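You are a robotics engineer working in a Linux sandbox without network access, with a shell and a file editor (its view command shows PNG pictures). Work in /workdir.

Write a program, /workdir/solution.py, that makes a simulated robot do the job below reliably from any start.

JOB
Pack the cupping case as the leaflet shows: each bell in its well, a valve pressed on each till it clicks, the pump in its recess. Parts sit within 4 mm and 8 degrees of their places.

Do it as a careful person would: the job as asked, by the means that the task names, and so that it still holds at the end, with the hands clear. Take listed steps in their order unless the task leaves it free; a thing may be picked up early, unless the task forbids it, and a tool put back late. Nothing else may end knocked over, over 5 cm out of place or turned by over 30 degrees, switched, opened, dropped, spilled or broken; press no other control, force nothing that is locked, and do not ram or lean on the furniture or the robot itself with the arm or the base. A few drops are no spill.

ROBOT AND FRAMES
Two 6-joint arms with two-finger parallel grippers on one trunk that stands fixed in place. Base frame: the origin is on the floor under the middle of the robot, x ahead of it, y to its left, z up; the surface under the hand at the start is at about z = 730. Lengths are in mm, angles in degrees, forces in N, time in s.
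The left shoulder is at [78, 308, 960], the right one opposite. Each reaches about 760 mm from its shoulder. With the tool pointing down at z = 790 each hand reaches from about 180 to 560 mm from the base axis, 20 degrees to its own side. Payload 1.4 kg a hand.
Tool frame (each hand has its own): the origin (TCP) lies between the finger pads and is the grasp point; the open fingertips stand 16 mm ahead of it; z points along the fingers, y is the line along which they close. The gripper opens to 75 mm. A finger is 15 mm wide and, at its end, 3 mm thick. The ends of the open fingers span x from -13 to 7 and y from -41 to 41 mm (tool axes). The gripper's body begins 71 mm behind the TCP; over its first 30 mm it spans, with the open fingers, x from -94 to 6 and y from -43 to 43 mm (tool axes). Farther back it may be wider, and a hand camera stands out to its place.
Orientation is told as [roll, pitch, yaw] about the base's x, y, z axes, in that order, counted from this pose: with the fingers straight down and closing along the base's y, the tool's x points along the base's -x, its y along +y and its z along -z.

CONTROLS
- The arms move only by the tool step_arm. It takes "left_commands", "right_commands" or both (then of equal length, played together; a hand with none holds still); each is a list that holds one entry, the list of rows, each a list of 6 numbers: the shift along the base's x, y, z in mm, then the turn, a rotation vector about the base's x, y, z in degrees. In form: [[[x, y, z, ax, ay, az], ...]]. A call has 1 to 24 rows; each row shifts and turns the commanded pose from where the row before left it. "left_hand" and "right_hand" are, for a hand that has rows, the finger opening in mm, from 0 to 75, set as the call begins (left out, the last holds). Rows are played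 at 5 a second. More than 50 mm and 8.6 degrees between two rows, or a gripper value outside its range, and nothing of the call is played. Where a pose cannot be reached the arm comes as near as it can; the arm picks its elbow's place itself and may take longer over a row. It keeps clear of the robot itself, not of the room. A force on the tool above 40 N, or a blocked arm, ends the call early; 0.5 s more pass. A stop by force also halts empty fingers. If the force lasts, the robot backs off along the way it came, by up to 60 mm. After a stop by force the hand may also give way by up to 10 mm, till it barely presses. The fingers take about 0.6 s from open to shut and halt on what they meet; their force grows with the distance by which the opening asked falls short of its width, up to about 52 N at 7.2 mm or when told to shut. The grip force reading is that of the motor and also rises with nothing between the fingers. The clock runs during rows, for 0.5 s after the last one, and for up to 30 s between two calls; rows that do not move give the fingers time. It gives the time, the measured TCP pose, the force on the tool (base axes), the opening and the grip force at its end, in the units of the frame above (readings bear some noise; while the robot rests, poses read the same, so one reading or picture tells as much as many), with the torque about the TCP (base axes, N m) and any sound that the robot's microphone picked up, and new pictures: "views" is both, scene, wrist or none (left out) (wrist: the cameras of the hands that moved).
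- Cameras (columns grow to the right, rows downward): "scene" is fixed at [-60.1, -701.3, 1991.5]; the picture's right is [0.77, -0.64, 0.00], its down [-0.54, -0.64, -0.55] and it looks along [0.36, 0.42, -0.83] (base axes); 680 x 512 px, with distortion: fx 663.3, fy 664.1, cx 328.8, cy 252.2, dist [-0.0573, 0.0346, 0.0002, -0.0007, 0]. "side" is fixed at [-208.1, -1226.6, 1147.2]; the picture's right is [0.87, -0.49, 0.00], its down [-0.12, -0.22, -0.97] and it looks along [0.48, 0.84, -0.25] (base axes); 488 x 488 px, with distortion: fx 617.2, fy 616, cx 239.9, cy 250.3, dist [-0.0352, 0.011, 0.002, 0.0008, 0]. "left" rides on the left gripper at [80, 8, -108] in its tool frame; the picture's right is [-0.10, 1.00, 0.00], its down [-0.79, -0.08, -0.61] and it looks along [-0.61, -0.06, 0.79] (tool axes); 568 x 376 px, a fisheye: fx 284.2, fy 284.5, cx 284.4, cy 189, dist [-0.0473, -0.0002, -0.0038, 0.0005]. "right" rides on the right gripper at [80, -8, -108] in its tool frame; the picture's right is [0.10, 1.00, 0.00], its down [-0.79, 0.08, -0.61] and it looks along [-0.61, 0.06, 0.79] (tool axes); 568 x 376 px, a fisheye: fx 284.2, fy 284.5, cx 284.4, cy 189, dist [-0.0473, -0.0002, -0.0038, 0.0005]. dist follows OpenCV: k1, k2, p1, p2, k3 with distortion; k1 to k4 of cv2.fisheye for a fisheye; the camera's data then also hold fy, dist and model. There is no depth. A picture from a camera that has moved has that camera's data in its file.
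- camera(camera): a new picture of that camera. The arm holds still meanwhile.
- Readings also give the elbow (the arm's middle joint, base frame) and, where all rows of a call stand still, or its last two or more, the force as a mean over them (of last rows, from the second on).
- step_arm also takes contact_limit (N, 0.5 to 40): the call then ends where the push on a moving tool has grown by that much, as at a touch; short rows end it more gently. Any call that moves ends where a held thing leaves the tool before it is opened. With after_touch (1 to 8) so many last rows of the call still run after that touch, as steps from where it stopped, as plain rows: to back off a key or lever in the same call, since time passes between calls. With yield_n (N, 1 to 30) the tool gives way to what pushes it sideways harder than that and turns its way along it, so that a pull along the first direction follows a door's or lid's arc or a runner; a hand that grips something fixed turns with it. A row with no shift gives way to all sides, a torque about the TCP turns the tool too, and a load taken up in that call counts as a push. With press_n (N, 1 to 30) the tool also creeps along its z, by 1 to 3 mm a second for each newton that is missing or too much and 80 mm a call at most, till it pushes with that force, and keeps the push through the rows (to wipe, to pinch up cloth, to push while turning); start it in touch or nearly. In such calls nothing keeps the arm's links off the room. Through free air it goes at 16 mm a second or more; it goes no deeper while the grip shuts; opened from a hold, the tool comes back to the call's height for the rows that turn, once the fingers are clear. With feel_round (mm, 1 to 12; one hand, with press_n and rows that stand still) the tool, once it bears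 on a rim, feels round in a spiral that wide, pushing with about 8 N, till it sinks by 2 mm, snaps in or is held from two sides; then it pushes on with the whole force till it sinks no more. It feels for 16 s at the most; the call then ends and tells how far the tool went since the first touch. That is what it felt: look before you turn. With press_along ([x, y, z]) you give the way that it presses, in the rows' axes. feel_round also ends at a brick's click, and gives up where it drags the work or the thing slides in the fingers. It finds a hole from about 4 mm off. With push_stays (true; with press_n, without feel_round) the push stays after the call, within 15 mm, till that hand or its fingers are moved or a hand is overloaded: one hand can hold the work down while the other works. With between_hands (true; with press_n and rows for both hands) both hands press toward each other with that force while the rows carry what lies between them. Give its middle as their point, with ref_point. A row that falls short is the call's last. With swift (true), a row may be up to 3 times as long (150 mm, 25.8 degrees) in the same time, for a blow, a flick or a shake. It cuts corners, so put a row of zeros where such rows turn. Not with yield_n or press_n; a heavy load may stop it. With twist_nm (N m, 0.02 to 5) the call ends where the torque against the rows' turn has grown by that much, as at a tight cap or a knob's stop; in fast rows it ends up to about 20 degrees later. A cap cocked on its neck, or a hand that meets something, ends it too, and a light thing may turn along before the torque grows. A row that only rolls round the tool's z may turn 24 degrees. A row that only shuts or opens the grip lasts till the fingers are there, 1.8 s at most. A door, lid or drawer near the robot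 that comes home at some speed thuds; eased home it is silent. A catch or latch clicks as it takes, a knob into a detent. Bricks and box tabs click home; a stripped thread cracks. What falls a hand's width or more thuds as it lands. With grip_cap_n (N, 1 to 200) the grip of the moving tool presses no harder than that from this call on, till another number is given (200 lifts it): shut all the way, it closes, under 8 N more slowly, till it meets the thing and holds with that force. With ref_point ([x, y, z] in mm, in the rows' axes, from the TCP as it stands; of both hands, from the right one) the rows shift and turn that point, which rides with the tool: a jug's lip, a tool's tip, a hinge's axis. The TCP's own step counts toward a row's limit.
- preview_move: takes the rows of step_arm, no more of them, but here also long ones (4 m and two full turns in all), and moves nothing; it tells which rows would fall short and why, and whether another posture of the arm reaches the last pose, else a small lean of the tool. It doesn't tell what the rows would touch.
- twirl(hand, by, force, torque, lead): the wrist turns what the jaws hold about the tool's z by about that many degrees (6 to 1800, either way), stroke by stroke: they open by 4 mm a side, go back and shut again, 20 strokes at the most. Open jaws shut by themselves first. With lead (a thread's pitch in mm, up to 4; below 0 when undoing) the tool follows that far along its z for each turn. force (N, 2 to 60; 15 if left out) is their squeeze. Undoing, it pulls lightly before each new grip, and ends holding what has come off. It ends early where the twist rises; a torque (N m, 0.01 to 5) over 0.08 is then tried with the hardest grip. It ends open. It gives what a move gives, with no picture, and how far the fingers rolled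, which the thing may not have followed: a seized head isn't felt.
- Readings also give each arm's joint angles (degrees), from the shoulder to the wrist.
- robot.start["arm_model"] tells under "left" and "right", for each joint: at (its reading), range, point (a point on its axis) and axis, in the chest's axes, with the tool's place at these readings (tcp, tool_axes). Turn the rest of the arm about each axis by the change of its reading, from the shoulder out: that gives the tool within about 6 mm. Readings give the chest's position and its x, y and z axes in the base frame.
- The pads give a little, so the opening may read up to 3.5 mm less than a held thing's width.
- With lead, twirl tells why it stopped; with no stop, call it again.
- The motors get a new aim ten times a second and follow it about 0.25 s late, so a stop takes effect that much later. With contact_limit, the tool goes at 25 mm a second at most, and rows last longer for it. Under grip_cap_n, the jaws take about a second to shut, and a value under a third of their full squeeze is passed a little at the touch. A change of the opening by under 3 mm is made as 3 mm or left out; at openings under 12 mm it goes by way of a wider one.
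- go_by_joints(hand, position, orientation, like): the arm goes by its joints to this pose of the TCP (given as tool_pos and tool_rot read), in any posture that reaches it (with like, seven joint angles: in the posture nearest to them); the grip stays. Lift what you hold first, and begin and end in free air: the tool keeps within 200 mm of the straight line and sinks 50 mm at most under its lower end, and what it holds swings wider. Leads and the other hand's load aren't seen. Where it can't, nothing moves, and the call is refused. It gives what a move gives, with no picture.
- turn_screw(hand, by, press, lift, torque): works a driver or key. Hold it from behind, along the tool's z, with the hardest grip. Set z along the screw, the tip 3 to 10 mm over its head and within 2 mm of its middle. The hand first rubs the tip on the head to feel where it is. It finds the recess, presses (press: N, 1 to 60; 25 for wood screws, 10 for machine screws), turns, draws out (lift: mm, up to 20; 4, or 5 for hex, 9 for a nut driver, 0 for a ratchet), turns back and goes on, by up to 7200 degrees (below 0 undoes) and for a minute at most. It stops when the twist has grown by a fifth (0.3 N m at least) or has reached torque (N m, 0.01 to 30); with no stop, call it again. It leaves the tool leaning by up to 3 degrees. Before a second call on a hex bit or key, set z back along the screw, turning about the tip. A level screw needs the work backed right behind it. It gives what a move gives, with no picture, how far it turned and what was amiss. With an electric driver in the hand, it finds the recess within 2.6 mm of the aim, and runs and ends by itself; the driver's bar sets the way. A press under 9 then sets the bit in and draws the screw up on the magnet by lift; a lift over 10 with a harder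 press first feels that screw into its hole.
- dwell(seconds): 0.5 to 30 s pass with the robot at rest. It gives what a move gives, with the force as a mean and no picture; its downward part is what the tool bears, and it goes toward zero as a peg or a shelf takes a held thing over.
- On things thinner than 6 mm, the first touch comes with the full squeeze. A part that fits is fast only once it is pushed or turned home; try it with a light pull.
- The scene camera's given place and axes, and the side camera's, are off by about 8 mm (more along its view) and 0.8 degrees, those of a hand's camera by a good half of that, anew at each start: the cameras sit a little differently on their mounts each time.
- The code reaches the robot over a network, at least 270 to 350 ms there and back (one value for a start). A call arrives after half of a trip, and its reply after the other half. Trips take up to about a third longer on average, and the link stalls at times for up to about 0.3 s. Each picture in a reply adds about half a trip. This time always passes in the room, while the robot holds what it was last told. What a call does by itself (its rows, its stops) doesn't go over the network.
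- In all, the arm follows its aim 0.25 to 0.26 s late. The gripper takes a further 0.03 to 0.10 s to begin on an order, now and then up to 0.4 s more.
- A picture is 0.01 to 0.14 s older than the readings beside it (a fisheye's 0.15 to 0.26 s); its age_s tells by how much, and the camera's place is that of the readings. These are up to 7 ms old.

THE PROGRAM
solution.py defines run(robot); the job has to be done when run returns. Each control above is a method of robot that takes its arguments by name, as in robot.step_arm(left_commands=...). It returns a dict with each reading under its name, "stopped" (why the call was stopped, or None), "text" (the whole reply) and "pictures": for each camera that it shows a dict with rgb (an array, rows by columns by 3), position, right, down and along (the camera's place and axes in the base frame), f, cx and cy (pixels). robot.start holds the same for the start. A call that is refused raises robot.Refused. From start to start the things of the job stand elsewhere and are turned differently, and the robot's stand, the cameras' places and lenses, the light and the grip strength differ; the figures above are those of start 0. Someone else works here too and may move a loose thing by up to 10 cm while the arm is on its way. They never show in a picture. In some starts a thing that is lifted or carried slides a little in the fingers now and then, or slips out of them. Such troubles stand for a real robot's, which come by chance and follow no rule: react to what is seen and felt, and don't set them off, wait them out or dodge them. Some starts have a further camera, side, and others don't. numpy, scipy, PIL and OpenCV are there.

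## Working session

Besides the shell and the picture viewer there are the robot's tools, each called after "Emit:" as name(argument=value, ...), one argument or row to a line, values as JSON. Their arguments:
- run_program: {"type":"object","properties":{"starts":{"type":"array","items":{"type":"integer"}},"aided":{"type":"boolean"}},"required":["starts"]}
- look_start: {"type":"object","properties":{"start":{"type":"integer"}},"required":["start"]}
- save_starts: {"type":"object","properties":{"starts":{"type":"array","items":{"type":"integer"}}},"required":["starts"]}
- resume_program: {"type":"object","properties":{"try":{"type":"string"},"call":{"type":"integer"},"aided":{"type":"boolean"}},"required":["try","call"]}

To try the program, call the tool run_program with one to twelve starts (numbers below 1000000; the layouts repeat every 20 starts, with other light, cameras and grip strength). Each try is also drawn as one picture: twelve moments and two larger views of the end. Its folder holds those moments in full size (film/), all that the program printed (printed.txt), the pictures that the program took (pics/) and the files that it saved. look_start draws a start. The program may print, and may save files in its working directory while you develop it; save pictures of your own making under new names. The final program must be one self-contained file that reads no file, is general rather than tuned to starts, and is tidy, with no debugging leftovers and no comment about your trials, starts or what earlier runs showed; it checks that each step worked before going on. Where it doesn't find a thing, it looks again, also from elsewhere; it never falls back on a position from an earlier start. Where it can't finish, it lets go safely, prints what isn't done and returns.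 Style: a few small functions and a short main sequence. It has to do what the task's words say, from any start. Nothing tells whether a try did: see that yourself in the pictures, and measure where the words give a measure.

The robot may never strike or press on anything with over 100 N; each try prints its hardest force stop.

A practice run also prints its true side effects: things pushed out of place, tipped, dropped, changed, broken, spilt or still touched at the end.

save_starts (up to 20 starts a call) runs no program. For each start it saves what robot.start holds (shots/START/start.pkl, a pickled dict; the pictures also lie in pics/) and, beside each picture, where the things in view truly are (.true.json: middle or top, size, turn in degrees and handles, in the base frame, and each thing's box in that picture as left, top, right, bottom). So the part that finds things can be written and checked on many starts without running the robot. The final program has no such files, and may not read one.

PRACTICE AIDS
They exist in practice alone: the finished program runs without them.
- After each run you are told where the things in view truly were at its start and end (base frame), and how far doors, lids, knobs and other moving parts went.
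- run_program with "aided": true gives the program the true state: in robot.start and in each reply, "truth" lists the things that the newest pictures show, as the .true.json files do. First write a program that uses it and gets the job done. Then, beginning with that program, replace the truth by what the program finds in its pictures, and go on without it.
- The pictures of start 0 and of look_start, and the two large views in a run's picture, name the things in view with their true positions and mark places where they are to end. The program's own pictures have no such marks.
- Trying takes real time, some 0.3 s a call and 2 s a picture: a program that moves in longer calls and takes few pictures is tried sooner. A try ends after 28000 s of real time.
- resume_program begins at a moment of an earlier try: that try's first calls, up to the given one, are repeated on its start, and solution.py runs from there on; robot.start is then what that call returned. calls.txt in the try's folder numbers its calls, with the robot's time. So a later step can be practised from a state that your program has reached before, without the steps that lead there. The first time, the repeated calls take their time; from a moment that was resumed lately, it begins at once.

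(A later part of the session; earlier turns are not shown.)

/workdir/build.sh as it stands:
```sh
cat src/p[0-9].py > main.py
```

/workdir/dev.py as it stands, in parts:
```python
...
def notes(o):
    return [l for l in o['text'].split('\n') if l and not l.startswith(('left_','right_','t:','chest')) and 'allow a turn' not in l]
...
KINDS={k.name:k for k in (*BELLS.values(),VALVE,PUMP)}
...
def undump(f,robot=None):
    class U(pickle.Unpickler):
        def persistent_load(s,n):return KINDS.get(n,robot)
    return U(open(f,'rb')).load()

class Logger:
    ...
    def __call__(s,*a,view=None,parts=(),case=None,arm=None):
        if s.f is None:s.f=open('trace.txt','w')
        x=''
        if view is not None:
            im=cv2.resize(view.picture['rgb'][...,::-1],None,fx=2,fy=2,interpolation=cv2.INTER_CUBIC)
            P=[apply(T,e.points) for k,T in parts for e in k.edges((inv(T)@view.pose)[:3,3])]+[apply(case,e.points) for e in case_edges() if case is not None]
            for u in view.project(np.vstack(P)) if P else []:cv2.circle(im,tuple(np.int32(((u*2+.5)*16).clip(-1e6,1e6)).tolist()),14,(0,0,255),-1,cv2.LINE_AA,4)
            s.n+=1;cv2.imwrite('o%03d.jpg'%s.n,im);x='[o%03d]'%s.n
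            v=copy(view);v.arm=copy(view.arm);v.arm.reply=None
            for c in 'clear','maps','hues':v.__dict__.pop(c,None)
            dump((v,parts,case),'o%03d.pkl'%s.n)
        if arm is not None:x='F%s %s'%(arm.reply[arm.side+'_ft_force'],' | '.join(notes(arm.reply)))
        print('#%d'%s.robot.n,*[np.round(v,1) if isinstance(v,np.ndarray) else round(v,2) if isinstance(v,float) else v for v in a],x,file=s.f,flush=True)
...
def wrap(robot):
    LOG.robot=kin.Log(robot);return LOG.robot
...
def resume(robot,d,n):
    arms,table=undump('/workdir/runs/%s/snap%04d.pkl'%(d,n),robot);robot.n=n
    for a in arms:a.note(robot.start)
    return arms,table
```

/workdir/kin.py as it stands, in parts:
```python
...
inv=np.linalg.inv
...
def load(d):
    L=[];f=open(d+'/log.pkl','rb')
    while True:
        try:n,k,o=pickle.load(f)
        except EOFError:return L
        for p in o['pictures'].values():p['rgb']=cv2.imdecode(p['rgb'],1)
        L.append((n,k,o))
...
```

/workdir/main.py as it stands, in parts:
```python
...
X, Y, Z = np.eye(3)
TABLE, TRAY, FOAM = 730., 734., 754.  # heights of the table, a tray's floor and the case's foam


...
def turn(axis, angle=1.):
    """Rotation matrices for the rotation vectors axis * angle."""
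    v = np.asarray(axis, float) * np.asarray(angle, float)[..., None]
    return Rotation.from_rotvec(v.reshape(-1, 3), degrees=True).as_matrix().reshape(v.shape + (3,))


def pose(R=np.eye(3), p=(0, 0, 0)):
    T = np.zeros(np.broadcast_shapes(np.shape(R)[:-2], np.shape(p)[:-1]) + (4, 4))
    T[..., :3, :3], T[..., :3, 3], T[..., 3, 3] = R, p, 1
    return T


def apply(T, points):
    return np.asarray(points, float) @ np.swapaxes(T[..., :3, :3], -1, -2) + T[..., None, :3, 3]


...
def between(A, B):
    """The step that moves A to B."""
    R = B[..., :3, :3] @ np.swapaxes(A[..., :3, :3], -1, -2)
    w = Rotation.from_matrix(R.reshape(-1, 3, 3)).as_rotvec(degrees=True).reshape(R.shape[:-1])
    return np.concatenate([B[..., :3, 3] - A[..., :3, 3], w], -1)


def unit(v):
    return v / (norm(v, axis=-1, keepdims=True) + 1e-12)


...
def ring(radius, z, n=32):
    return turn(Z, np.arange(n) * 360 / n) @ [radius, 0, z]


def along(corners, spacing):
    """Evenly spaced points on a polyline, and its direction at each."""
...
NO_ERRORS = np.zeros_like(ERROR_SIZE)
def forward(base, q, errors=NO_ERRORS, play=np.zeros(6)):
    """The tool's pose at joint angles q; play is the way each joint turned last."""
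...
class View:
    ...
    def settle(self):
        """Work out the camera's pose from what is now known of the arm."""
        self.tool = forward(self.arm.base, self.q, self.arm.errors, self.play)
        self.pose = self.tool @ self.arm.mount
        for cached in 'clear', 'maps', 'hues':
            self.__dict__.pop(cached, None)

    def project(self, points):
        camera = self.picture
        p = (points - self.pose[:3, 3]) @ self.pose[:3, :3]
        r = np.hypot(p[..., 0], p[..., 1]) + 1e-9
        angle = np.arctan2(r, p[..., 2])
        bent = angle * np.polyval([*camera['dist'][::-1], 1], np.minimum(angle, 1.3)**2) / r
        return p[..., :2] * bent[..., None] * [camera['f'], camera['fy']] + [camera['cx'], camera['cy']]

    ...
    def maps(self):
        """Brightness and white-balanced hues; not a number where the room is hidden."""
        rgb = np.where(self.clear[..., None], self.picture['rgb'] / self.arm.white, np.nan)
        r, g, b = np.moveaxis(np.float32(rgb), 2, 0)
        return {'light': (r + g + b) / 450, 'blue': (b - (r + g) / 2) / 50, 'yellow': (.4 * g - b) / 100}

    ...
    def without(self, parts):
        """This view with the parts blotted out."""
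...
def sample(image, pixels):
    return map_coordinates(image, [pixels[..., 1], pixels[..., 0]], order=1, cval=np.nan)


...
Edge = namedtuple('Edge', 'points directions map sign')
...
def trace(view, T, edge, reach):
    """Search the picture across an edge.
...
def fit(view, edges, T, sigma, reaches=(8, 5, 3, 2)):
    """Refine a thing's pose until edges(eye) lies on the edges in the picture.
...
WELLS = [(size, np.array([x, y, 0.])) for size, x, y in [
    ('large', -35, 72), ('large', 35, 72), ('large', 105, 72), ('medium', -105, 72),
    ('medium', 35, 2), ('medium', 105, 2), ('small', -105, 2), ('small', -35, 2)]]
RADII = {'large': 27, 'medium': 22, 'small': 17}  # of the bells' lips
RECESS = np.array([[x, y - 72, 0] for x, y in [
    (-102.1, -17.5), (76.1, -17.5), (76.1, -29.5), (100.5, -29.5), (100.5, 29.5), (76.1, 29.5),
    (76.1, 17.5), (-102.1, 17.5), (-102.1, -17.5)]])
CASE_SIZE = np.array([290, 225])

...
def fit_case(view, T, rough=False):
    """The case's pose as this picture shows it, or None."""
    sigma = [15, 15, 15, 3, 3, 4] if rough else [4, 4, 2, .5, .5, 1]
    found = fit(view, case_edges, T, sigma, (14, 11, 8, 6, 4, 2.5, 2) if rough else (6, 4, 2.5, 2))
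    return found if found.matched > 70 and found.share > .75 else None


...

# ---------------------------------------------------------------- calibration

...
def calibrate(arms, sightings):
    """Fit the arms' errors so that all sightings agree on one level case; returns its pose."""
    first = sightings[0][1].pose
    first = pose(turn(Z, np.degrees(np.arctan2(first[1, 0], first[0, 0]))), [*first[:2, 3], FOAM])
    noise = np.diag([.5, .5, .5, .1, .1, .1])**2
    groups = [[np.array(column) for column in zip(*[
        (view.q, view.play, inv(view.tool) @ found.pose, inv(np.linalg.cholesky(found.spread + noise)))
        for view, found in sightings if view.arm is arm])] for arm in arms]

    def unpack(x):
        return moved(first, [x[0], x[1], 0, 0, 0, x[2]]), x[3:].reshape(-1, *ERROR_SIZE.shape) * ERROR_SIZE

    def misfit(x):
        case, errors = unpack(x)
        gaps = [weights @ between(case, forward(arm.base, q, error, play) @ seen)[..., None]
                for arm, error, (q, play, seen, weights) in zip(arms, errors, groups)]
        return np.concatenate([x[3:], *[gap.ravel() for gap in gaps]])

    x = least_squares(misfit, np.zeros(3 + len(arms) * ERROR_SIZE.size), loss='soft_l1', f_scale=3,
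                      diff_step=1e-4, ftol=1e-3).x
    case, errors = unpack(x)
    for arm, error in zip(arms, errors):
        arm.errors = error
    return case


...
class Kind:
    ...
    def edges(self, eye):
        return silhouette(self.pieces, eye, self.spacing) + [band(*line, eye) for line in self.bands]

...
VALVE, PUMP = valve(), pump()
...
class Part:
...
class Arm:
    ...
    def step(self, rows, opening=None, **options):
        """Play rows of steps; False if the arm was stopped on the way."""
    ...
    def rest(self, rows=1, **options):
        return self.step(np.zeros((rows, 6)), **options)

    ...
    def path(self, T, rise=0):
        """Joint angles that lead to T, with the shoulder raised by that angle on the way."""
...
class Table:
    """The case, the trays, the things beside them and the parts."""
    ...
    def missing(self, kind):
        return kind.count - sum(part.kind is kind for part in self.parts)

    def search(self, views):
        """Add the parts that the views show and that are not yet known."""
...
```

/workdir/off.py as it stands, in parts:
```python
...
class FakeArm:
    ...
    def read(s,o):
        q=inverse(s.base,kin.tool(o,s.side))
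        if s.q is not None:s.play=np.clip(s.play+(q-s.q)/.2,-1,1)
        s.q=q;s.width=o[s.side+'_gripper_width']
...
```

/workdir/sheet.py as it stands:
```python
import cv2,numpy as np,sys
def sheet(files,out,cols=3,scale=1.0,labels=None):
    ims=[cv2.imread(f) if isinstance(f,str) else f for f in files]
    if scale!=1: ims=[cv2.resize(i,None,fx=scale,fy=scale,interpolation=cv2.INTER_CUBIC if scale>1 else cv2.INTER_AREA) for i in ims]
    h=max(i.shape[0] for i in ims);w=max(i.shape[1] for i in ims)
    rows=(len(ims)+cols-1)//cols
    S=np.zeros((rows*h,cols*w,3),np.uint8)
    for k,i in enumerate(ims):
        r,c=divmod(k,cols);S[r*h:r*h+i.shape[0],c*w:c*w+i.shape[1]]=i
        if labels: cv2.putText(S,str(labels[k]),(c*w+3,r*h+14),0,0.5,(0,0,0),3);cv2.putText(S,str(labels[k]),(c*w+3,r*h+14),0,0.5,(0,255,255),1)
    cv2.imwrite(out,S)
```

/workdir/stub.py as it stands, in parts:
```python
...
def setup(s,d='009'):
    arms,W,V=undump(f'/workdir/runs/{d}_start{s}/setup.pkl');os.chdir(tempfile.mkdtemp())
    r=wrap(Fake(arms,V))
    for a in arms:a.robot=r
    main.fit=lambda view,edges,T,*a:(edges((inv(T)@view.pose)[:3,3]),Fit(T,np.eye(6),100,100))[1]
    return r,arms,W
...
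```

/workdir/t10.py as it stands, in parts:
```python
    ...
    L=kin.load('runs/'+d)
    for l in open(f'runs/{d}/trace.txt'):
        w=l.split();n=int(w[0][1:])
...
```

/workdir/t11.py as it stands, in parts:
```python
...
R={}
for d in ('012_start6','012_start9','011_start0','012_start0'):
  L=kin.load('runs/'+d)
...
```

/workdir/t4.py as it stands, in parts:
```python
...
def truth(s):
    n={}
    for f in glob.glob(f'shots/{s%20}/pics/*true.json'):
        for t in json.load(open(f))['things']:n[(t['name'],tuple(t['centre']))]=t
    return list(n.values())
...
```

View /workdir/v/a.png

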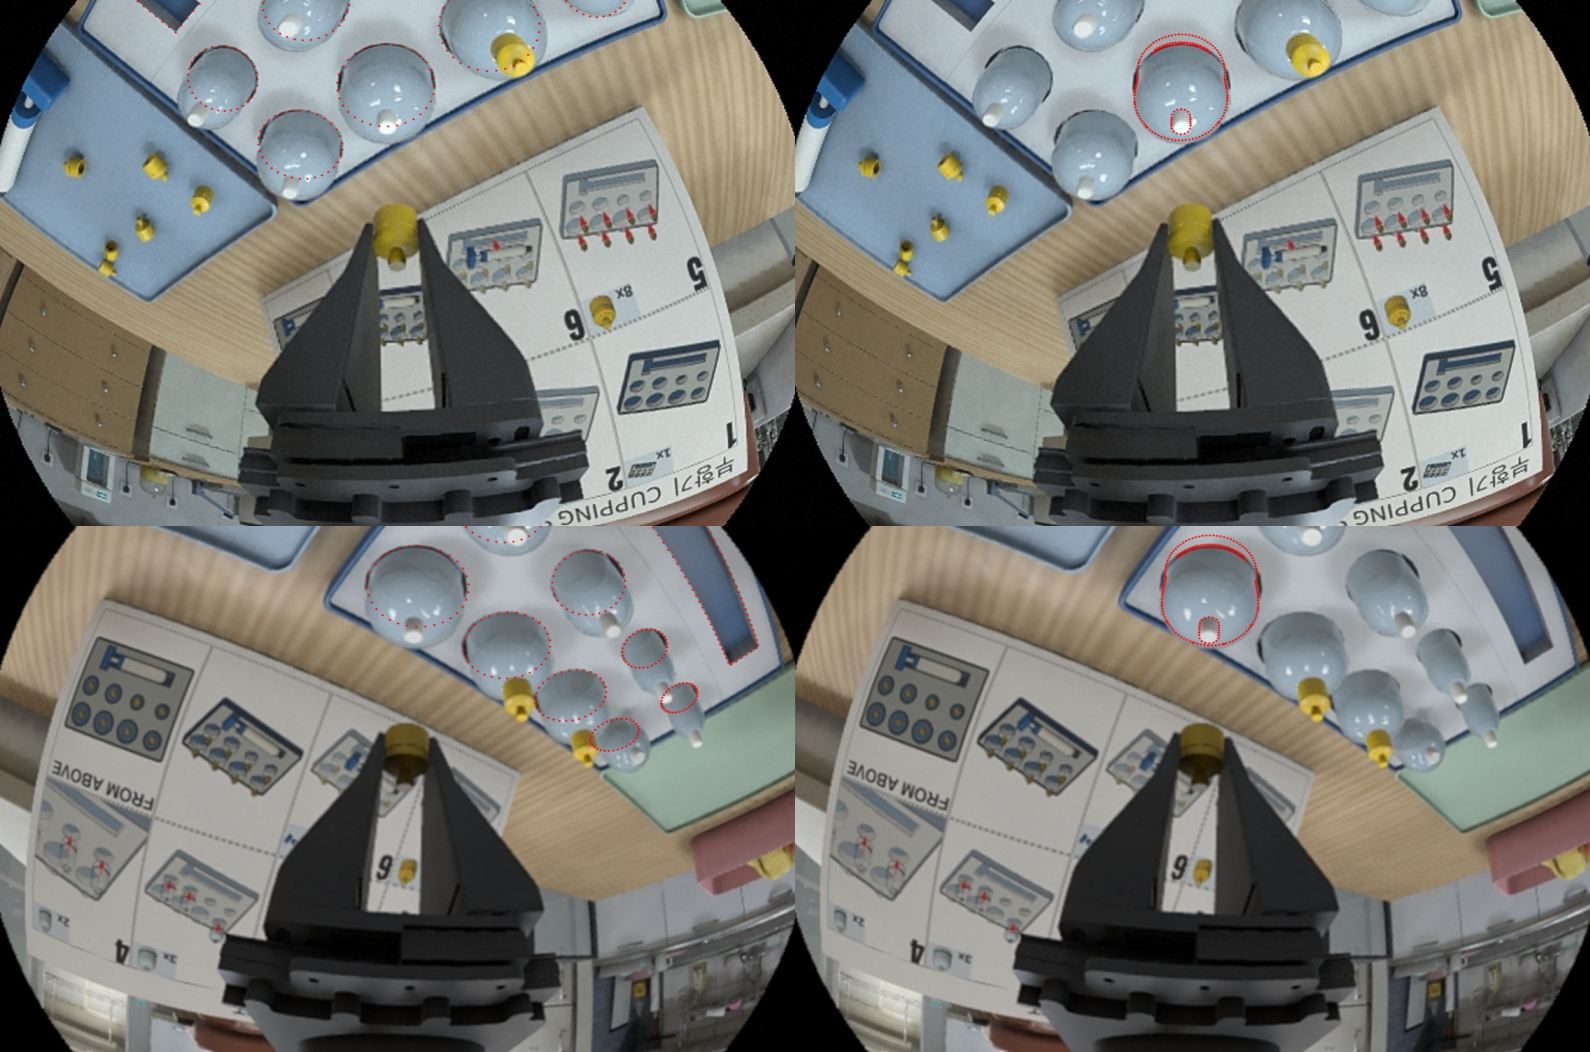

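```bash
cd /workdir && cat > solution.py <<'E'
import sys; sys.path.insert(0,'/workdir')
from dev import *
def run(robot):
    robot=wrap(robot)
    arms,t=resume(robot,'012_start6',266)
    a=arms[0];T0=a.tool;q0=a.q
    J=between(forward(a.base,q0),forward(a.base,q0+.01*np.eye(6)))*100
    print(q0,J[:,2]*.0573)
    def s(m):
        o=a.reply;print(m,between(T0,a.tool).round(1),np.round(o['left_mean force'],1),o['left_ft_torque'],(a.q-q0).round(1),notes(o))
    at=[q0]
    def go(q):
        P=forward(a.base,np.linspace(at[0],q,7));a.step(np.vstack([between(P[:-1],P[1:]),np.zeros((2,6))]));at[0]=q
    for k4 in .3,.15,1.2:
        K=np.array([2,2,2,k4,k4,k4])
        for f in 8,16,22,0:
            go(q0-J[:,2]*.0573*f/K);s((k4,f))
    K=np.array([2,2,2,.3,.3,.3]);q=q0-J[:,2]*.0573*18/K
    for d in 0,3,-3,0:
        go(q+[0,0,0,d,0,0]);s(('j4',d))
    for d in 3,-3,0:
        go(q+[0,0,0,0,d,0]);s(('j5',d))
    for f in 26,30,34,0:
        go(q0-J[:,2]*.0573*f/K);s(f)
    a.rest(2,opening=30);s('open')
E
```

```text
(no output)
```

Emit:
resume_program(
  try="012_start6",
  call=306,
)

```text
start 6: the program ran to its end; ended at 605 s after 24 calls; force stops 0; side effects: none; picture: runs/014_start6/film.png
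truly, at the start (base frame, mm): cupping case middle [446.0, 98.0, 744.0], turned -88.0 degrees; medium cupping bell middle [367.0, 382.0, 766.0], turned 162.0 degrees; large cupping bell middle [375.0, 467.0, 766.0], turned 34.0 degrees; large cupping bell middle [500.0, 491.0, 766.0], turned 0.0 degrees; large cupping bell middle [386.0, 301.0, 766.0], turned -155.0 degrees; small cupping bell middle [538.0, 410.0, 766.0], turned 96.0 degrees; small cupping bell middle [426.0, 565.0, 762.0], turned 169.0 degrees; medium cupping bell middle [475.0, 384.0, 766.0], turned -105.0 degrees; medium cupping bell middle [282.0, 420.0, 766.0], turned -168.0 degrees; hand pump middle [315.0, -206.0, 750.0], turned 86.0 degrees; cup valve middle [510.0, -115.0, 745.0], turned 0.0 degrees; cup valve middle [488.0, -196.0, 742.0], turned -128.0 degrees; cup valve middle [489.0, -313.0, 743.0], turned 90.0 degrees; cup valve middle [479.0, -274.0, 743.0], turned -153.0 degrees; cup valve middle [463.0, -118.0, 742.0], turned 77.0 degrees; cup valve middle [391.0, -187.0, 743.0], turned 125.0 degrees
truly, at the end (base frame, mm): cupping case middle [444.0, 96.0, 744.0], turned -88.0 degrees; medium cupping bell middle [449.0, 61.0, 767.0], turned 108.0 degrees; large cupping bell middle [521.0, -6.0, 767.0], turned -50.0 degrees; large cupping bell middle [519.0, 63.0, 767.0], turned -58.0 degrees; large cupping bell middle [514.0, 134.0, 767.0], turned -177.0 degrees; small cupping bell middle [442.0, 201.0, 767.0], turned 17.0 degrees; small cupping bell middle [446.0, 131.0, 767.0], turned 176.0 degrees; medium cupping bell middle [451.0, -9.0, 767.0], turned -165.0 degrees; medium cupping bell middle [502.0, 194.0, 773.0], turned 134.0 degrees; hand pump middle [315.0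, -206.0, 750.0], turned 86.0 degrees; cup valve middle [510.0, -115.0, 745.0], turned 0.0 degrees; cup valve middle [488.0, -196.0, 743.0], turned -128.0 degrees; cup valve middle [489.0, -313.0, 743.0], turned 90.0 degrees; cup valve middle [479.0, -274.0, 743.0], turned -153.0 degrees; cup valve middle [463.0, -118.0, 743.0], turned 77.0 degrees; cup valve middle [391.0, -187.0, 743.0], turned 125.0 degrees
3, 22) [-0.6 -0.4 -1.8  0.5 -0.1 -0.1] [-0.6  0.4 16.3] [0.01, -0.11, 0.0] [-0.2  0.2 -0.  -0.   0.6  0. ] []
(0.3, 0) [ 0.5 -0.7  0.3  0.1 -0.3  0.1] [-0.1 -0.   1.8] [0.02, -0.07, 0.02] [-0.1 -0.  -0.  -0.2  0.3  0.2] []
(0.15, 8) [ 0.4 -0.7 -0.5  0.2 -0.4  0. ] [ 3.7 -1.7  7.2] [-0.01, -0.04, -0.02] [-0.1 -0.1  0.4 -0.5  0.4  0.1] []
(0.15, 16) [ 0.3  0.2 -1.3  0.4 -0.3  0.1] [-0.3 -0.4 12.3] [-0.05, -0.06, -0.01] [-0.1  0.1  0.2 -0.3  0.6  0.1] []
(0.15, 22) [ 0.4  0.3 -1.8  0.6 -0.4  0. ] [ 2.8 -1.3 16.3] [-0.06, -0.13, -0.01] [-0.1  0.   0.4 -0.4  0.8  0. ] []
(0.15, 0) [ 1.2 -1.   0.3  0.1 -0.5  0. ] [-0.5  0.2  1.7] [0.06, -0.03, 0.0] [-0.1 -0.1  0.2 -0.5  0.4  0.1] []
(1.2, 8) [ 1.1 -0.6 -0.2  0.2 -0.5  0. ] [ 4.5 -2.3  6.8] [-0.01, -0.06, 0.0] [-0.1 -0.   0.1 -0.4  0.4  0.1] []
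(1.2, 16) [ 0.9 -0.7 -1.3  0.2 -0.4 -0. ] [ 0.3 -0.2 11.8] [0.03, -0.09, -0.02] [-0.1  0.1  0.1 -0.4  0.4 -0. ] []
(1.2, 22) [ 0.7 -0.5 -2.   0.3 -0.3 -0. ] [-1.9  1.  15.7] [0.07, -0.12, 0.0] [-0.1  0.3 -0.  -0.3  0.4 -0. ] []
(1.2, 0) [ 0.9 -1.3  0.3  0.1 -0.3  0.1] [-5.2  2.3  0.7] [0.03, -0.02, 0.0] [-0.1  0.2 -0.5  0.1  0.2  0.2] []
('j4', 0) [ 0.8 -0.6 -1.5  0.4 -0.2 -0. ] [-2.5  1.1 13.3] [0.01, -0.09, -0.05] [-0.1  0.4 -0.5  0.   0.5  0. ] []
('j4', 3) [-0.2  0.3 -1.4  0.6  0.1 -0. ] [-1.1  0.7 11.9] [-0.02, -0.2, 0.02] [-0.1  0.6 -0.9  0.6  0.5 -0. ] []
('j4', -3) [ 2.  -1.3 -1.6  0.2 -0.5 -0. ] [ 0.1  0.3 14.2] [0.07, -0.04, 0.02] [-0.1  0.4 -0.3 -0.4  0.5  0. ] []
('j4', 0) [ 1.4 -1.  -1.6  0.2 -0.5 -0. ] [ 3.  -1.6 13.8] [0.03, -0.12, -0.02] [-0.1  0.2  0.1 -0.6  0.5  0. ] []
('j5', 3) [ 2.5  0.8 -1.7  1.5 -1.2  0.4] [-5.   1.6 12.8] [-0.15, -0.11, 0.01] [-0.4  0.3 -0.2 -0.4  2.2  0.3] []
('j5', -3) [-0.1 -3.3 -1.6 -0.7  0.1 -0.5] [-3.9  2.1 13.3] [0.13, -0.16, -0.01] [ 0.   0.2  0.  -0.5 -0.8 -0.2] []
('j5', 0) [ 0.8 -1.8 -1.6 -0.1 -0.4 -0.3] [-0.5  0.1 13.5] [-0.02, -0.12, -0.04] [-0.1 -0.   0.4 -0.8  0.2 -0.1] []
26 [ 0.8 -1.4 -2.2  0.1 -0.4 -0. ] [-1.4  0.8 18.7] [-0.02, -0.17, -0.01] [-0.1  0.1  0.4 -0.8  0.4  0.1] []
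30 [ 0.1 -0.6 -3.7  0.6 -0.2 -0. ] [-0.3 -0.1 21.1] [-0.02, -0.21, 0.01] [-0.2  0.5 -0.1 -0.3  0.7  0.1] ['heard: snap']
34 [ 0.2 -0.3 -4.2  0.7 -0.2 -0. ] [-3.2  1.4 23.4] [-0.05, -0.23, -0.04] [-0.2  0.6 -0.2 -0.2  0.8  0.1] []
0 [ 1.  -2.3 -0.7 -0.1 -0.8  0.1] [ 0.2 -0.3  1. ] [0.0, -0.02, -0.04] [-0.2 -0.4  1.  -1.3  0.3  0.3] []
open [ 0.8 -2.4 -0.8 -0.2 -0.7  0. ] [ 0.8 -0.4  0.6] [-0.01, -0.05, 0.04] [-0.2 -0.5  1.1 -1.4  0.2  0.3] []
```

```bash
cd /workdir && cat > t13.py <<'E'
from dev import *
from sheet import sheet
ims=[]
for n in 37,43:
    v,parts,_=undump('runs/012_start6/o%03d.pkl'%n);_,_,case=undump('runs/012_start6/o%03d.pkl'%(n-1))
    # rectified top view at FOAM level
    xs,ys=np.meshgrid(np.arange(-160,160,.4),np.arange(125,-60,-.4))
    P=apply(case,np.stack([xs,ys,0*xs],-1).reshape(-1,3));u=np.float32(v.project(P)).reshape(*xs.shape,2)
    im=cv2.remap(v.picture['rgb'][...,::-1],u[...,0],u[...,1],cv2.INTER_CUBIC)
    for a in 135,140,145:
        for s in 1,-1:im[::6,int((160+s*a)/.4)]=0,0,255
    for a in 102.5,107.5,112.5:im[int((125-a)/.4),::6]=0,0,255
    ims.append(im);print((inv(case)@v.pose)[:3,3])
    c=v.project(apply(parts[0][1],[[0,0,40]]))[0].astype(int);r=slice(max(0,c[1]-46),max(0,c[1]-46)+92),slice(c[0]-40,c[0]+40)
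    a=cv2.resize(v.picture['rgb'][...,::-1][r],None,fx=5,fy=5,interpolation=cv2.INTER_CUBIC)
    b=np.uint8(np.clip(np.nan_to_num(v.maps['blue'][r])*250+60,0,255));b=cv2.resize(np.dstack([b]*3),None,fx=5,fy=5,interpolation=cv2.INTER_CUBIC)
    ims.append(np.hstack([a,b]))
sheet(ims,'v/a.png',2,.9)
E
python3 t13.py
```

```text
[-30.44 -14.07 207.93]
[172.68 -24.92 193.63]
```

View /workdir/v/a.png

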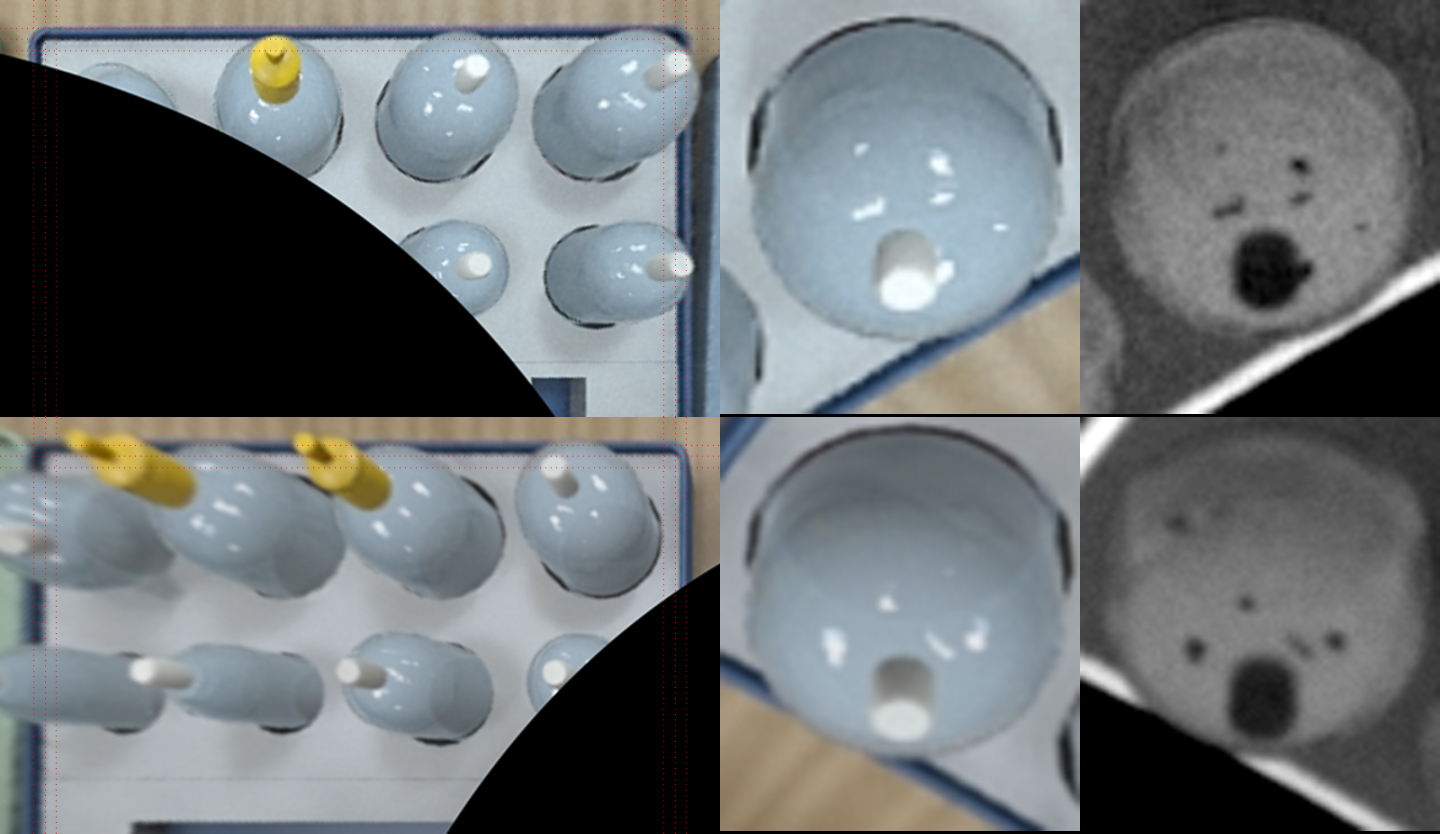

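```bash
cd /workdir && cat > t14.py <<'E'
from dev import *
rows=[]
for d in sorted(glob.glob('runs/009*')):
    arms,W,V=undump(d+'/setup.pkl')
    for v in V:
        f=fit_case(v,W.case)
        if not f:continue
        eye=(inv(f.pose)@v.pose)[:3,3]
        C=np.array([[-140,-107.5,0],[140,-107.5,0],[140,107.5,0],[-140,107.5,0],[-140,-107.5,0]])
        for k in range(4):
            p,t=along(C[k:k+2],8);p,t=p[1:-1],t[1:-1];out=np.cross(t,Z)
            pts,nrm,off,ins=trace(v,f.pose,Edge(p,t,'light',1),4)
            if len(pts)<8:continue
            o=f.pose[:3,:3]@out[0]
            s=((v.project(pts+o)-v.project(pts))*nrm).sum(1)
            rows.append((k%2,(eye-p[0])@out[0]/eye[2],np.median(off/s),abs(s).mean(),len(pts)/ins.sum()))
R=np.array(rows)
for k in 0,1:
  for lo,hi in (-3,-1),(-1,-.5),(-.5,-.1),(-.1,.2),(.2,.5),(.5,1),(1,3):
    m=(R[:,0]==k)&(R[:,1]>lo)&(R[:,1]<=hi)
    if m.any():print(k,lo,hi,m.sum(),np.median(R[m],0)[1:],R[m,2].std().round(2))
E
python3 t14.py
```

```text
0 -3 -1 113 [-1.28  0.77  0.45  1.  ] 0.42
0 -1 -0.5 102 [-0.79  0.7   0.7   1.  ] 0.21
0 -0.5 -0.1 57 [-0.36  0.79  1.02  1.  ] 0.15
0 -0.1 0.2 58 [0.06 0.74 0.99 1.  ] 0.22
0 0.2 0.5 42 [0.31 0.25 1.11 1.  ] 0.42
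0 0.5 1 42 [0.59 0.03 0.59 1.  ] 0.44
1 -3 -1 126 [-1.38  0.73  0.42  1.  ] 1.49
1 -1 -0.5 89 [-0.75  0.83  0.71  1.  ] 0.27
1 -0.5 -0.1 63 [-0.32  0.57  0.99  1.  ] 0.21
1 -0.1 0.2 36 [0.05 0.41 1.19 1.  ] 0.29
1 0.2 0.5 38 [0.33 0.24 0.75 1.  ] 0.45
1 0.5 1 33 [ 0.76 -0.62  0.51  1.  ] 0.58
```

```bash
cd /workdir && cp -r src src_c3 && python3 - <<'E'
import re
def sub(f,a,b):
    s=open(f).read();assert a in s,(f,a);open(f,'w').write(s.replace(a,b,1))
sub('src/p1.py',"TABLE, TRAY, FOAM = 730., 734., 754.  # heights of the table, a tray's floor and the case's foam",
"TABLE, TRAY, FOAM = 730., 734., 754.  # heights of the table, a tray's floor and the case's foam\nDEPTH = 19.  # of the wells and the recess")
sub('src/p1.py','''def unit(v):''','''def level(T, z):
    """An upright pose at that height with the place and heading of T."""
    return pose(turn(Z, np.degrees(np.arctan2(T[1, 0], T[0, 0]))), [*T[:2, 3], z])


def unit(v):''')
s=open('src/p2.py').read()
a=s.index('CASE_SIZE = ');b=s.index('# ---------------------------------------------------------------- calibration')
s=s[:a]+'''BORDER = np.array([[-1, -1, 0], [1, -1, 0], [1, 1, 0], [-1, 1, 0], [-1, -1, 0]]) * [140.7, 108.2, 0]
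CASE_SIZE = np.array([290, 225])


def case_edges(eye):
    """The rims of the wells and of the recess and the foam's border, with the foam on their right."""
    rims = [(centre + ring(RADII[size] + 1.15, 0), np.cross(Z, ring(1, 0))) for size, centre in WELLS]
    border, directions = along(BORDER[::-1], 8)
    behind_wall = ((eye - border) * np.cross(Z, directions)).sum(1) > 0
    lines = *rims, along(RECESS, 6), (border + 1.5 * np.outer(behind_wall, Z), directions)
    return [Edge(*map(np.vstack, zip(*lines)), 'light', -1)]


def fit_case(view, T, packed=(), rough=False):
    """The pose of the case, with parts in the packed seats, as this picture shows it; or None."""
    stages = [([15, 15, 15, 3, 3, 4], (14, 11, 8)), ([15, 15, 15, 3, 3, 4], (6, 4, 2.5, 2))]
    for sigma, reaches in stages if rough else [([4, 4, 1.5, .3, .3, 1], (8, 5, 3, 2))]:
        found = fit(view.without([Part(seat.kind, T @ seat.pose) for seat in packed]), case_edges, T,
                    sigma, reaches)
        T = found.pose
    return found if found.matched > (70 if rough else 25) and found.share > .7 else None


def search_case(view, packed=()):
    """Look for the case all over a picture, by its edges as they would look from above."""
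    cell, half = 4, 46
    xs, ys = np.arange(60, 820, cell), np.arange(-520, 520, cell)
    ground = np.stack(np.meshgrid(xs, ys, [FOAM], indexing='ij'), -1)[:, :, 0]
    slopes = np.nan_to_num(np.dstack(np.gradient(sample(view.maps['light'], view.project(ground)))))
    slopes = cv2.GaussianBlur(np.float32(slopes / (norm(slopes, axis=2)[..., None] + .1)), (0, 0), 1)
    edge, guesses = case_edges(Z)[0], []
    for heading in range(0, 360, 4):
        R = turn(Z, heading)
        template = np.zeros((2 * half + 1, 2 * half + 1, 2), np.float32)
        i, j = np.int32(np.round(edge.points @ R.T / cell))[:, :2].T + half
        np.add.at(template, (i, j), (np.cross(edge.directions, Z) @ R.T)[:, :2])
        _, score, _, (j, i) = cv2.minMaxLoc(cv2.matchTemplate(slopes, template, cv2.TM_CCORR))
        guesses.append((score, pose(R, ground[i + half, j + half])))
    fits = [fit_case(view, T, packed, rough=True) for _, T in sorted(guesses, key=lambda g: -g[0])[:6]]
    return max(filter(None, fits), key=lambda found: found.score, default=None)


'''+s[b:]
s=s.replace('''    first = sightings[0][1].pose
    first = pose(turn(Z, np.degrees(np.arctan2(first[1, 0], first[0, 0]))), [*first[:2, 3], FOAM])
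''','''    first = level(sightings[0][1].pose, FOAM)
''')
open('src/p2.py','w').write(s)
sub('dev.py','case_edges() if','case_edges(Z) if')
E
cp main.py main_old.py; sh build.sh; cat t4.py; python3 -c "
import json;print(json.load(open('shots/0/pics/000_scene.true.json')) if 0 else '')"; ls shots/0 shots/0/pics | head -20
```

```text
from dev import *
from off import drawtop,crop
from sheet import sheet
import json
def truth(s):
    n={}
    for f in glob.glob(f'shots/{s%20}/pics/*true.json'):
        for t in json.load(open(f))['things']:n[(t['name'],tuple(t['centre']))]=t
    return list(n.values())
if __name__=='__main__':
  for d in sorted(glob.glob('runs/009*')):
    s=int(d.split('start')[1]);arms,W,V=undump(d+'/setup.pkl');T=truth(s);t0=time.time();W=Table(W.case,V);W.search(V);print(round(time.time()-t0),[W.missing(k) for k in KINDS.values()],end=' ')
    for v in V:v.settle()
    dump((arms,W,V),d+'/setup.pkl')
    c=[t for t in T if 'case' in t['name']][0];Tc=pose(turn(Z,c['yaw']),[*c['centre'][:2],FOAM]);G=W.case@inv(Tc);e=[]
    for t in T:
        if 'case' in t['name']:continue
        p=apply(G,[t['centre']])[0];c=lambda q:q.pose[:3,3]+q.pose[:3,2]*t['size'][2]/2*(q.kind is not PUMP)
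        q=min(W.parts,key=lambda q:norm(c(q)-p));e.append(norm(c(q)-p))
        if e[-1]>6 or q.kind.name.split()[0] not in t['name']:print('   BAD',t['name'],t['centre'],q.kind.name,c(q)-p)
    print(s,between(Tc,W.case)[[0,1,5]],np.round(np.median(e),1),np.round(max(e),1))
    if s==3:cv2.imwrite('v/a.png',drawtop(W,V))

shots/0:
pics
start.pkl

shots/0/pics:
000_left.json
000_left.png
000_left.true.json
000_right.json
000_right.png
000_right.true.json
000_scene.json
000_scene.png
000_scene.true.json
000_side.json
000_side.png
000_side.true.json
```

```bash
cd /workdir && cat > t15.py <<'E'
from dev import *
from t4 import truth
for d in sorted(glob.glob('runs/009*'))[int(sys.argv[1])::2]:
    s=int(d.split('start')[1]);arms,W,V=undump(d+'/setup.pkl');T=truth(s);t0=time.time()
    c=[t for t in T if 'case' in t['name']][0];Tc=pose(turn(Z,c['yaw']),[*c['centre'][:2],FOAM])
    def err(W):
        G=W.case@inv(Tc);e=[]
        for t in T:
            if 'case' in t['name']:continue
            p=apply(G,[t['centre']])[0];c=lambda q:q.pose[:3,3]+q.pose[:3,2]*t['size'][2]/2*(q.kind is not PUMP)
            q=min(W.parts,key=lambda q:norm(c(q)-p));e.append(norm(c(q)-p))
        return between(Tc,W.case)[[0,1,5]].round(1),np.sort(e)[[len(e)//2,-2,-1]].round(1)
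    old=err(W)
    for a in arms:a.errors=NO_ERRORS
    for v in V:v.settle()
    S=[(v,f) for v in V if (f:=search_case(v))]
    case=calibrate(arms,S)
    for v in V:v.settle()
    res=np.array([between(case,f.pose) for v in V if (f:=fit_case(v,case))])
    W=Table(case,V);W.search(V)
    print(s,len(S),'old',*old,'new',*err(W),'res',np.sqrt((res**2).mean(0))[:3].round(1),[W.missing(k) for k in KINDS.values()],round(time.time()-t0),flush=True)
E
(OMP_NUM_THREADS=1 python3 t15.py 0 & OMP_NUM_THREADS=1 python3 t15.py 1; wait) 2>&1 | tail -20
```

```text
0 22 old [1.3 9.6 1.3] [1.2 1.7 1.8] new [1.7 9.2 1.3] [0.9 1.3 1.6] res [0.3 0.4 0.3] [0, 0, 0, 0, 0] 21
1 21 old [0.  5.4 1.3] [1.4 2.1 2.3] new [0.9 5.9 1.3] [1.  1.8 1.8] res [0.3 0.5 0.2] [0, 0, 0, 0, 0] 24
10 22 old [11.4 -5.6 -0.1] [3.1 3.8 4.9] new [11.6 -5.5 -0.1] [2.8 3.3 3.6] res [0.4 0.5 0.2] [0, 0, 0, 0, 0] 24
11 22 old [ 8.8  0.7 -0.1] [1.5 2.1 4.8] new [ 9.1  0.8 -0.1] [1.2 2.5 5. ] res [0.4 0.4 0.3] [0, 0, 0, 0, 0] 25
12 21 old [-7.7 -3.7 -0.5] [0.8 1.7 2. ] new [-7.5 -4.1 -0.4] [0.8 1.6 2.4] res [0.4 0.3 0.3] [0, 0, 0, 0, 0] 22
3 23 old [ 0.6 19.4  2.3] [1.5 7.5 9.3] new [-0.4 21.1  2.3] [1.  2.5 4.1] res [0.4 0.6 0.2] [0, 0, 0, 0, 0] 25
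4 22 old [-8.5 -9.7 -1.6] [2.7 4.4 5.5] new [ -9.  -11.3  -1.8] [3.2 4.1 4.2] res [0.6 0.4 0.3] [0, 0, 0, 0, 0] 24
6 21 old [ -0.2 -18.9  -3.5] [1.6 4.1 5. ] new [  0.2 -19.5  -3.5] [1.4 2.5 2.8] res [0.6 0.6 0.6] [0, 0, 0, 0, 0] 20
7 22 old [-12.2   2.3  -0.4] [2.7 5.7 5.7] new [-12.3   1.8  -0.4] [2.4 4.5 4.6] res [0.4 0.5 0.3] [0, 0, 0, 0, 0] 23
9 22 old [-15.    0.4  -0. ] [2.1 4.3 5.4] new [-14.9   0.7   0.1] [2.2 4.  4.2] res [0.3 0.3 0.3] [0, 0, 0, 0, 0] 23
```

```bash
cd /workdir && grep -h held runs/012*/trace.txt | awk '{printf "%s/%s ", $3,$4}'; echo; grep -h " pick" runs/012*/trace.txt | awk '{printf "%s ", $0; print ""}' | sed 's/\[.*//' | awk '{printf "%s/%s ", $(NF-1),$NF}'; cat > t16.py <<'E'
from dev import *
def sunk(kind):
    return lambda eye:[Edge(e.points[h],e.directions[h],*e[2:]) for e in kind.edges(eye) for h in [e.points[:,2]>21]]
for n in 31,37,43:
    v,parts,_=undump('runs/012_start6/o%03d.pkl'%n);k,T=parts[0]
    for g in 1,1.5,2:
        w=copy(v);w.maps=dict(v.maps,blue=v.maps['blue']*g)
        f=fit(w,sunk(k),T,[1.5,1.5,.7,.3,.3,.1],(5,3,2));o=[]
        for e in sunk(k)((inv(f.pose)@v.pose)[:3,3]):
            if len(e.points):
                p,nn,off,ins=trace(w,f.pose,e,2);o.append((len(p),int(ins.sum()),np.median(off).round(2),off.std().round(2)))
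        print(n,g,f.matched,f.in_sight,between(T,f.pose)[:3],*['%d/%d %.2f %.2f |'%x for x in o])
E
python3 t16.py
```

```text
127/0.69 126/0.68 105/0.6 100/0.59 113/0.61 82/0.57 79/0.54 75/0.51 67/0.56 50/0.52 47/0.89 32/0.82 44/0.83 38/0.97 25/1.0 32/0.8 91/0.52 79/0.52 71/0.46 113/0.71 79/0.6 64/0.48 78/0.61 
170/0.85 161/0.8 7/0.03 126/0.64 156/0.8 149/0.75 0/0.0 123/0.74 115/0.7 129/0.75 74/0.53 77/0.74 58/0.72 68/0.99 75/0.93 68/0.99 71/1.0 70/0.97 142/0.72 115/0.76 103/0.68 107/0.62 93/0.67 95/0.73 0/0.0 72/0.49 31 1 38 90 [-0.09 -0.34 -0.05] 38/66 -0.61 1.33 | 24/24 0.01 0.42 |
31 1.5 44 90 [-0.29 -0.3  -0.19] 61/66 0.52 1.56 | 24/24 -0.09 0.48 |
31 2 47 90 [-0.36 -0.29 -0.17] 63/66 0.45 1.54 | 24/24 -0.09 0.50 |
37 1 34 89 [ 0.08 -0.16 -0.06] 42/65 0.77 1.33 | 23/24 0.08 0.92 |
37 1.5 51 89 [-0.38 -0.33 -0.1 ] 62/65 0.21 1.20 | 23/24 0.45 1.01 |
37 2 54 89 [-0.42 -0.38 -0.07] 63/65 0.12 1.18 | 24/24 0.27 1.04 |
43 1 30 93 [0.11 0.03 0.11] 26/69 -1.39 1.17 | 24/24 0.05 0.73 |
43 1.5 39 93 [-0.05  0.22  0.16] 55/69 -0.49 1.64 | 24/24 -0.09 0.77 |
43 2 40 93 [-0.07  0.24  0.15] 60/69 -0.42 1.68 | 24/24 -0.08 0.78 |
```

```bash
cd /workdir && cat > t17.py <<'E'
from dev import *
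from sheet import sheet
import re
def show(v,edges,T,r=2,half=75,s=3):
    P=np.vstack([apply(T,e.points) for e in edges((inv(T)@v.pose)[:3,3])]);c=(v.project(P).min(0)+v.project(P).max(0))/2
    M=np.array([[s,0,s*(half-c[0])],[0,s,s*(half-c[1])]]);im=cv2.warpAffine(v.picture['rgb'][...,::-1],M,(2*half*s,)*2,flags=cv2.INTER_CUBIC)
    for e in edges((inv(T)@v.pose)[:3,3]):
        if not len(e.points):continue
        p,nn,off,ins=trace(v,T,e,r)
        good={tuple(x) for x,o in zip(p,off) if abs(o)<.9};fnd={tuple(x) for x in p}
        for x,i in zip(apply(T,e.points),ins):
            if i:cv2.circle(im,tuple(np.int32((M@np.r_[v.project(x),1])*16).tolist()),20,(0,200,0) if tuple(x) in good else (0,140,255) if tuple(x) in fnd else (0,0,255),-1,cv2.LINE_AA,4)
    return im
if __name__=='__main__':
  ims=[]
  for d,ks in ('012_start6',(0,3,6,9)),('012_start9',(0,2,4,6)):
    ns=[int(re.search(r'\[o(\d+)',l)[1]) for l in open(f'runs/{d}/trace.txt') if 'held' in l]
    for k in ks:
        v,parts,_=undump('runs/%s/o%03d.pkl'%(d,ns[k]));ims.append(show(v,parts[0][0].edges,parts[0][1],half=85,s=2))
  sheet(ims,'v/a.png',4,1.1)
E
python3 t17.py
```

```text
(no output)
```

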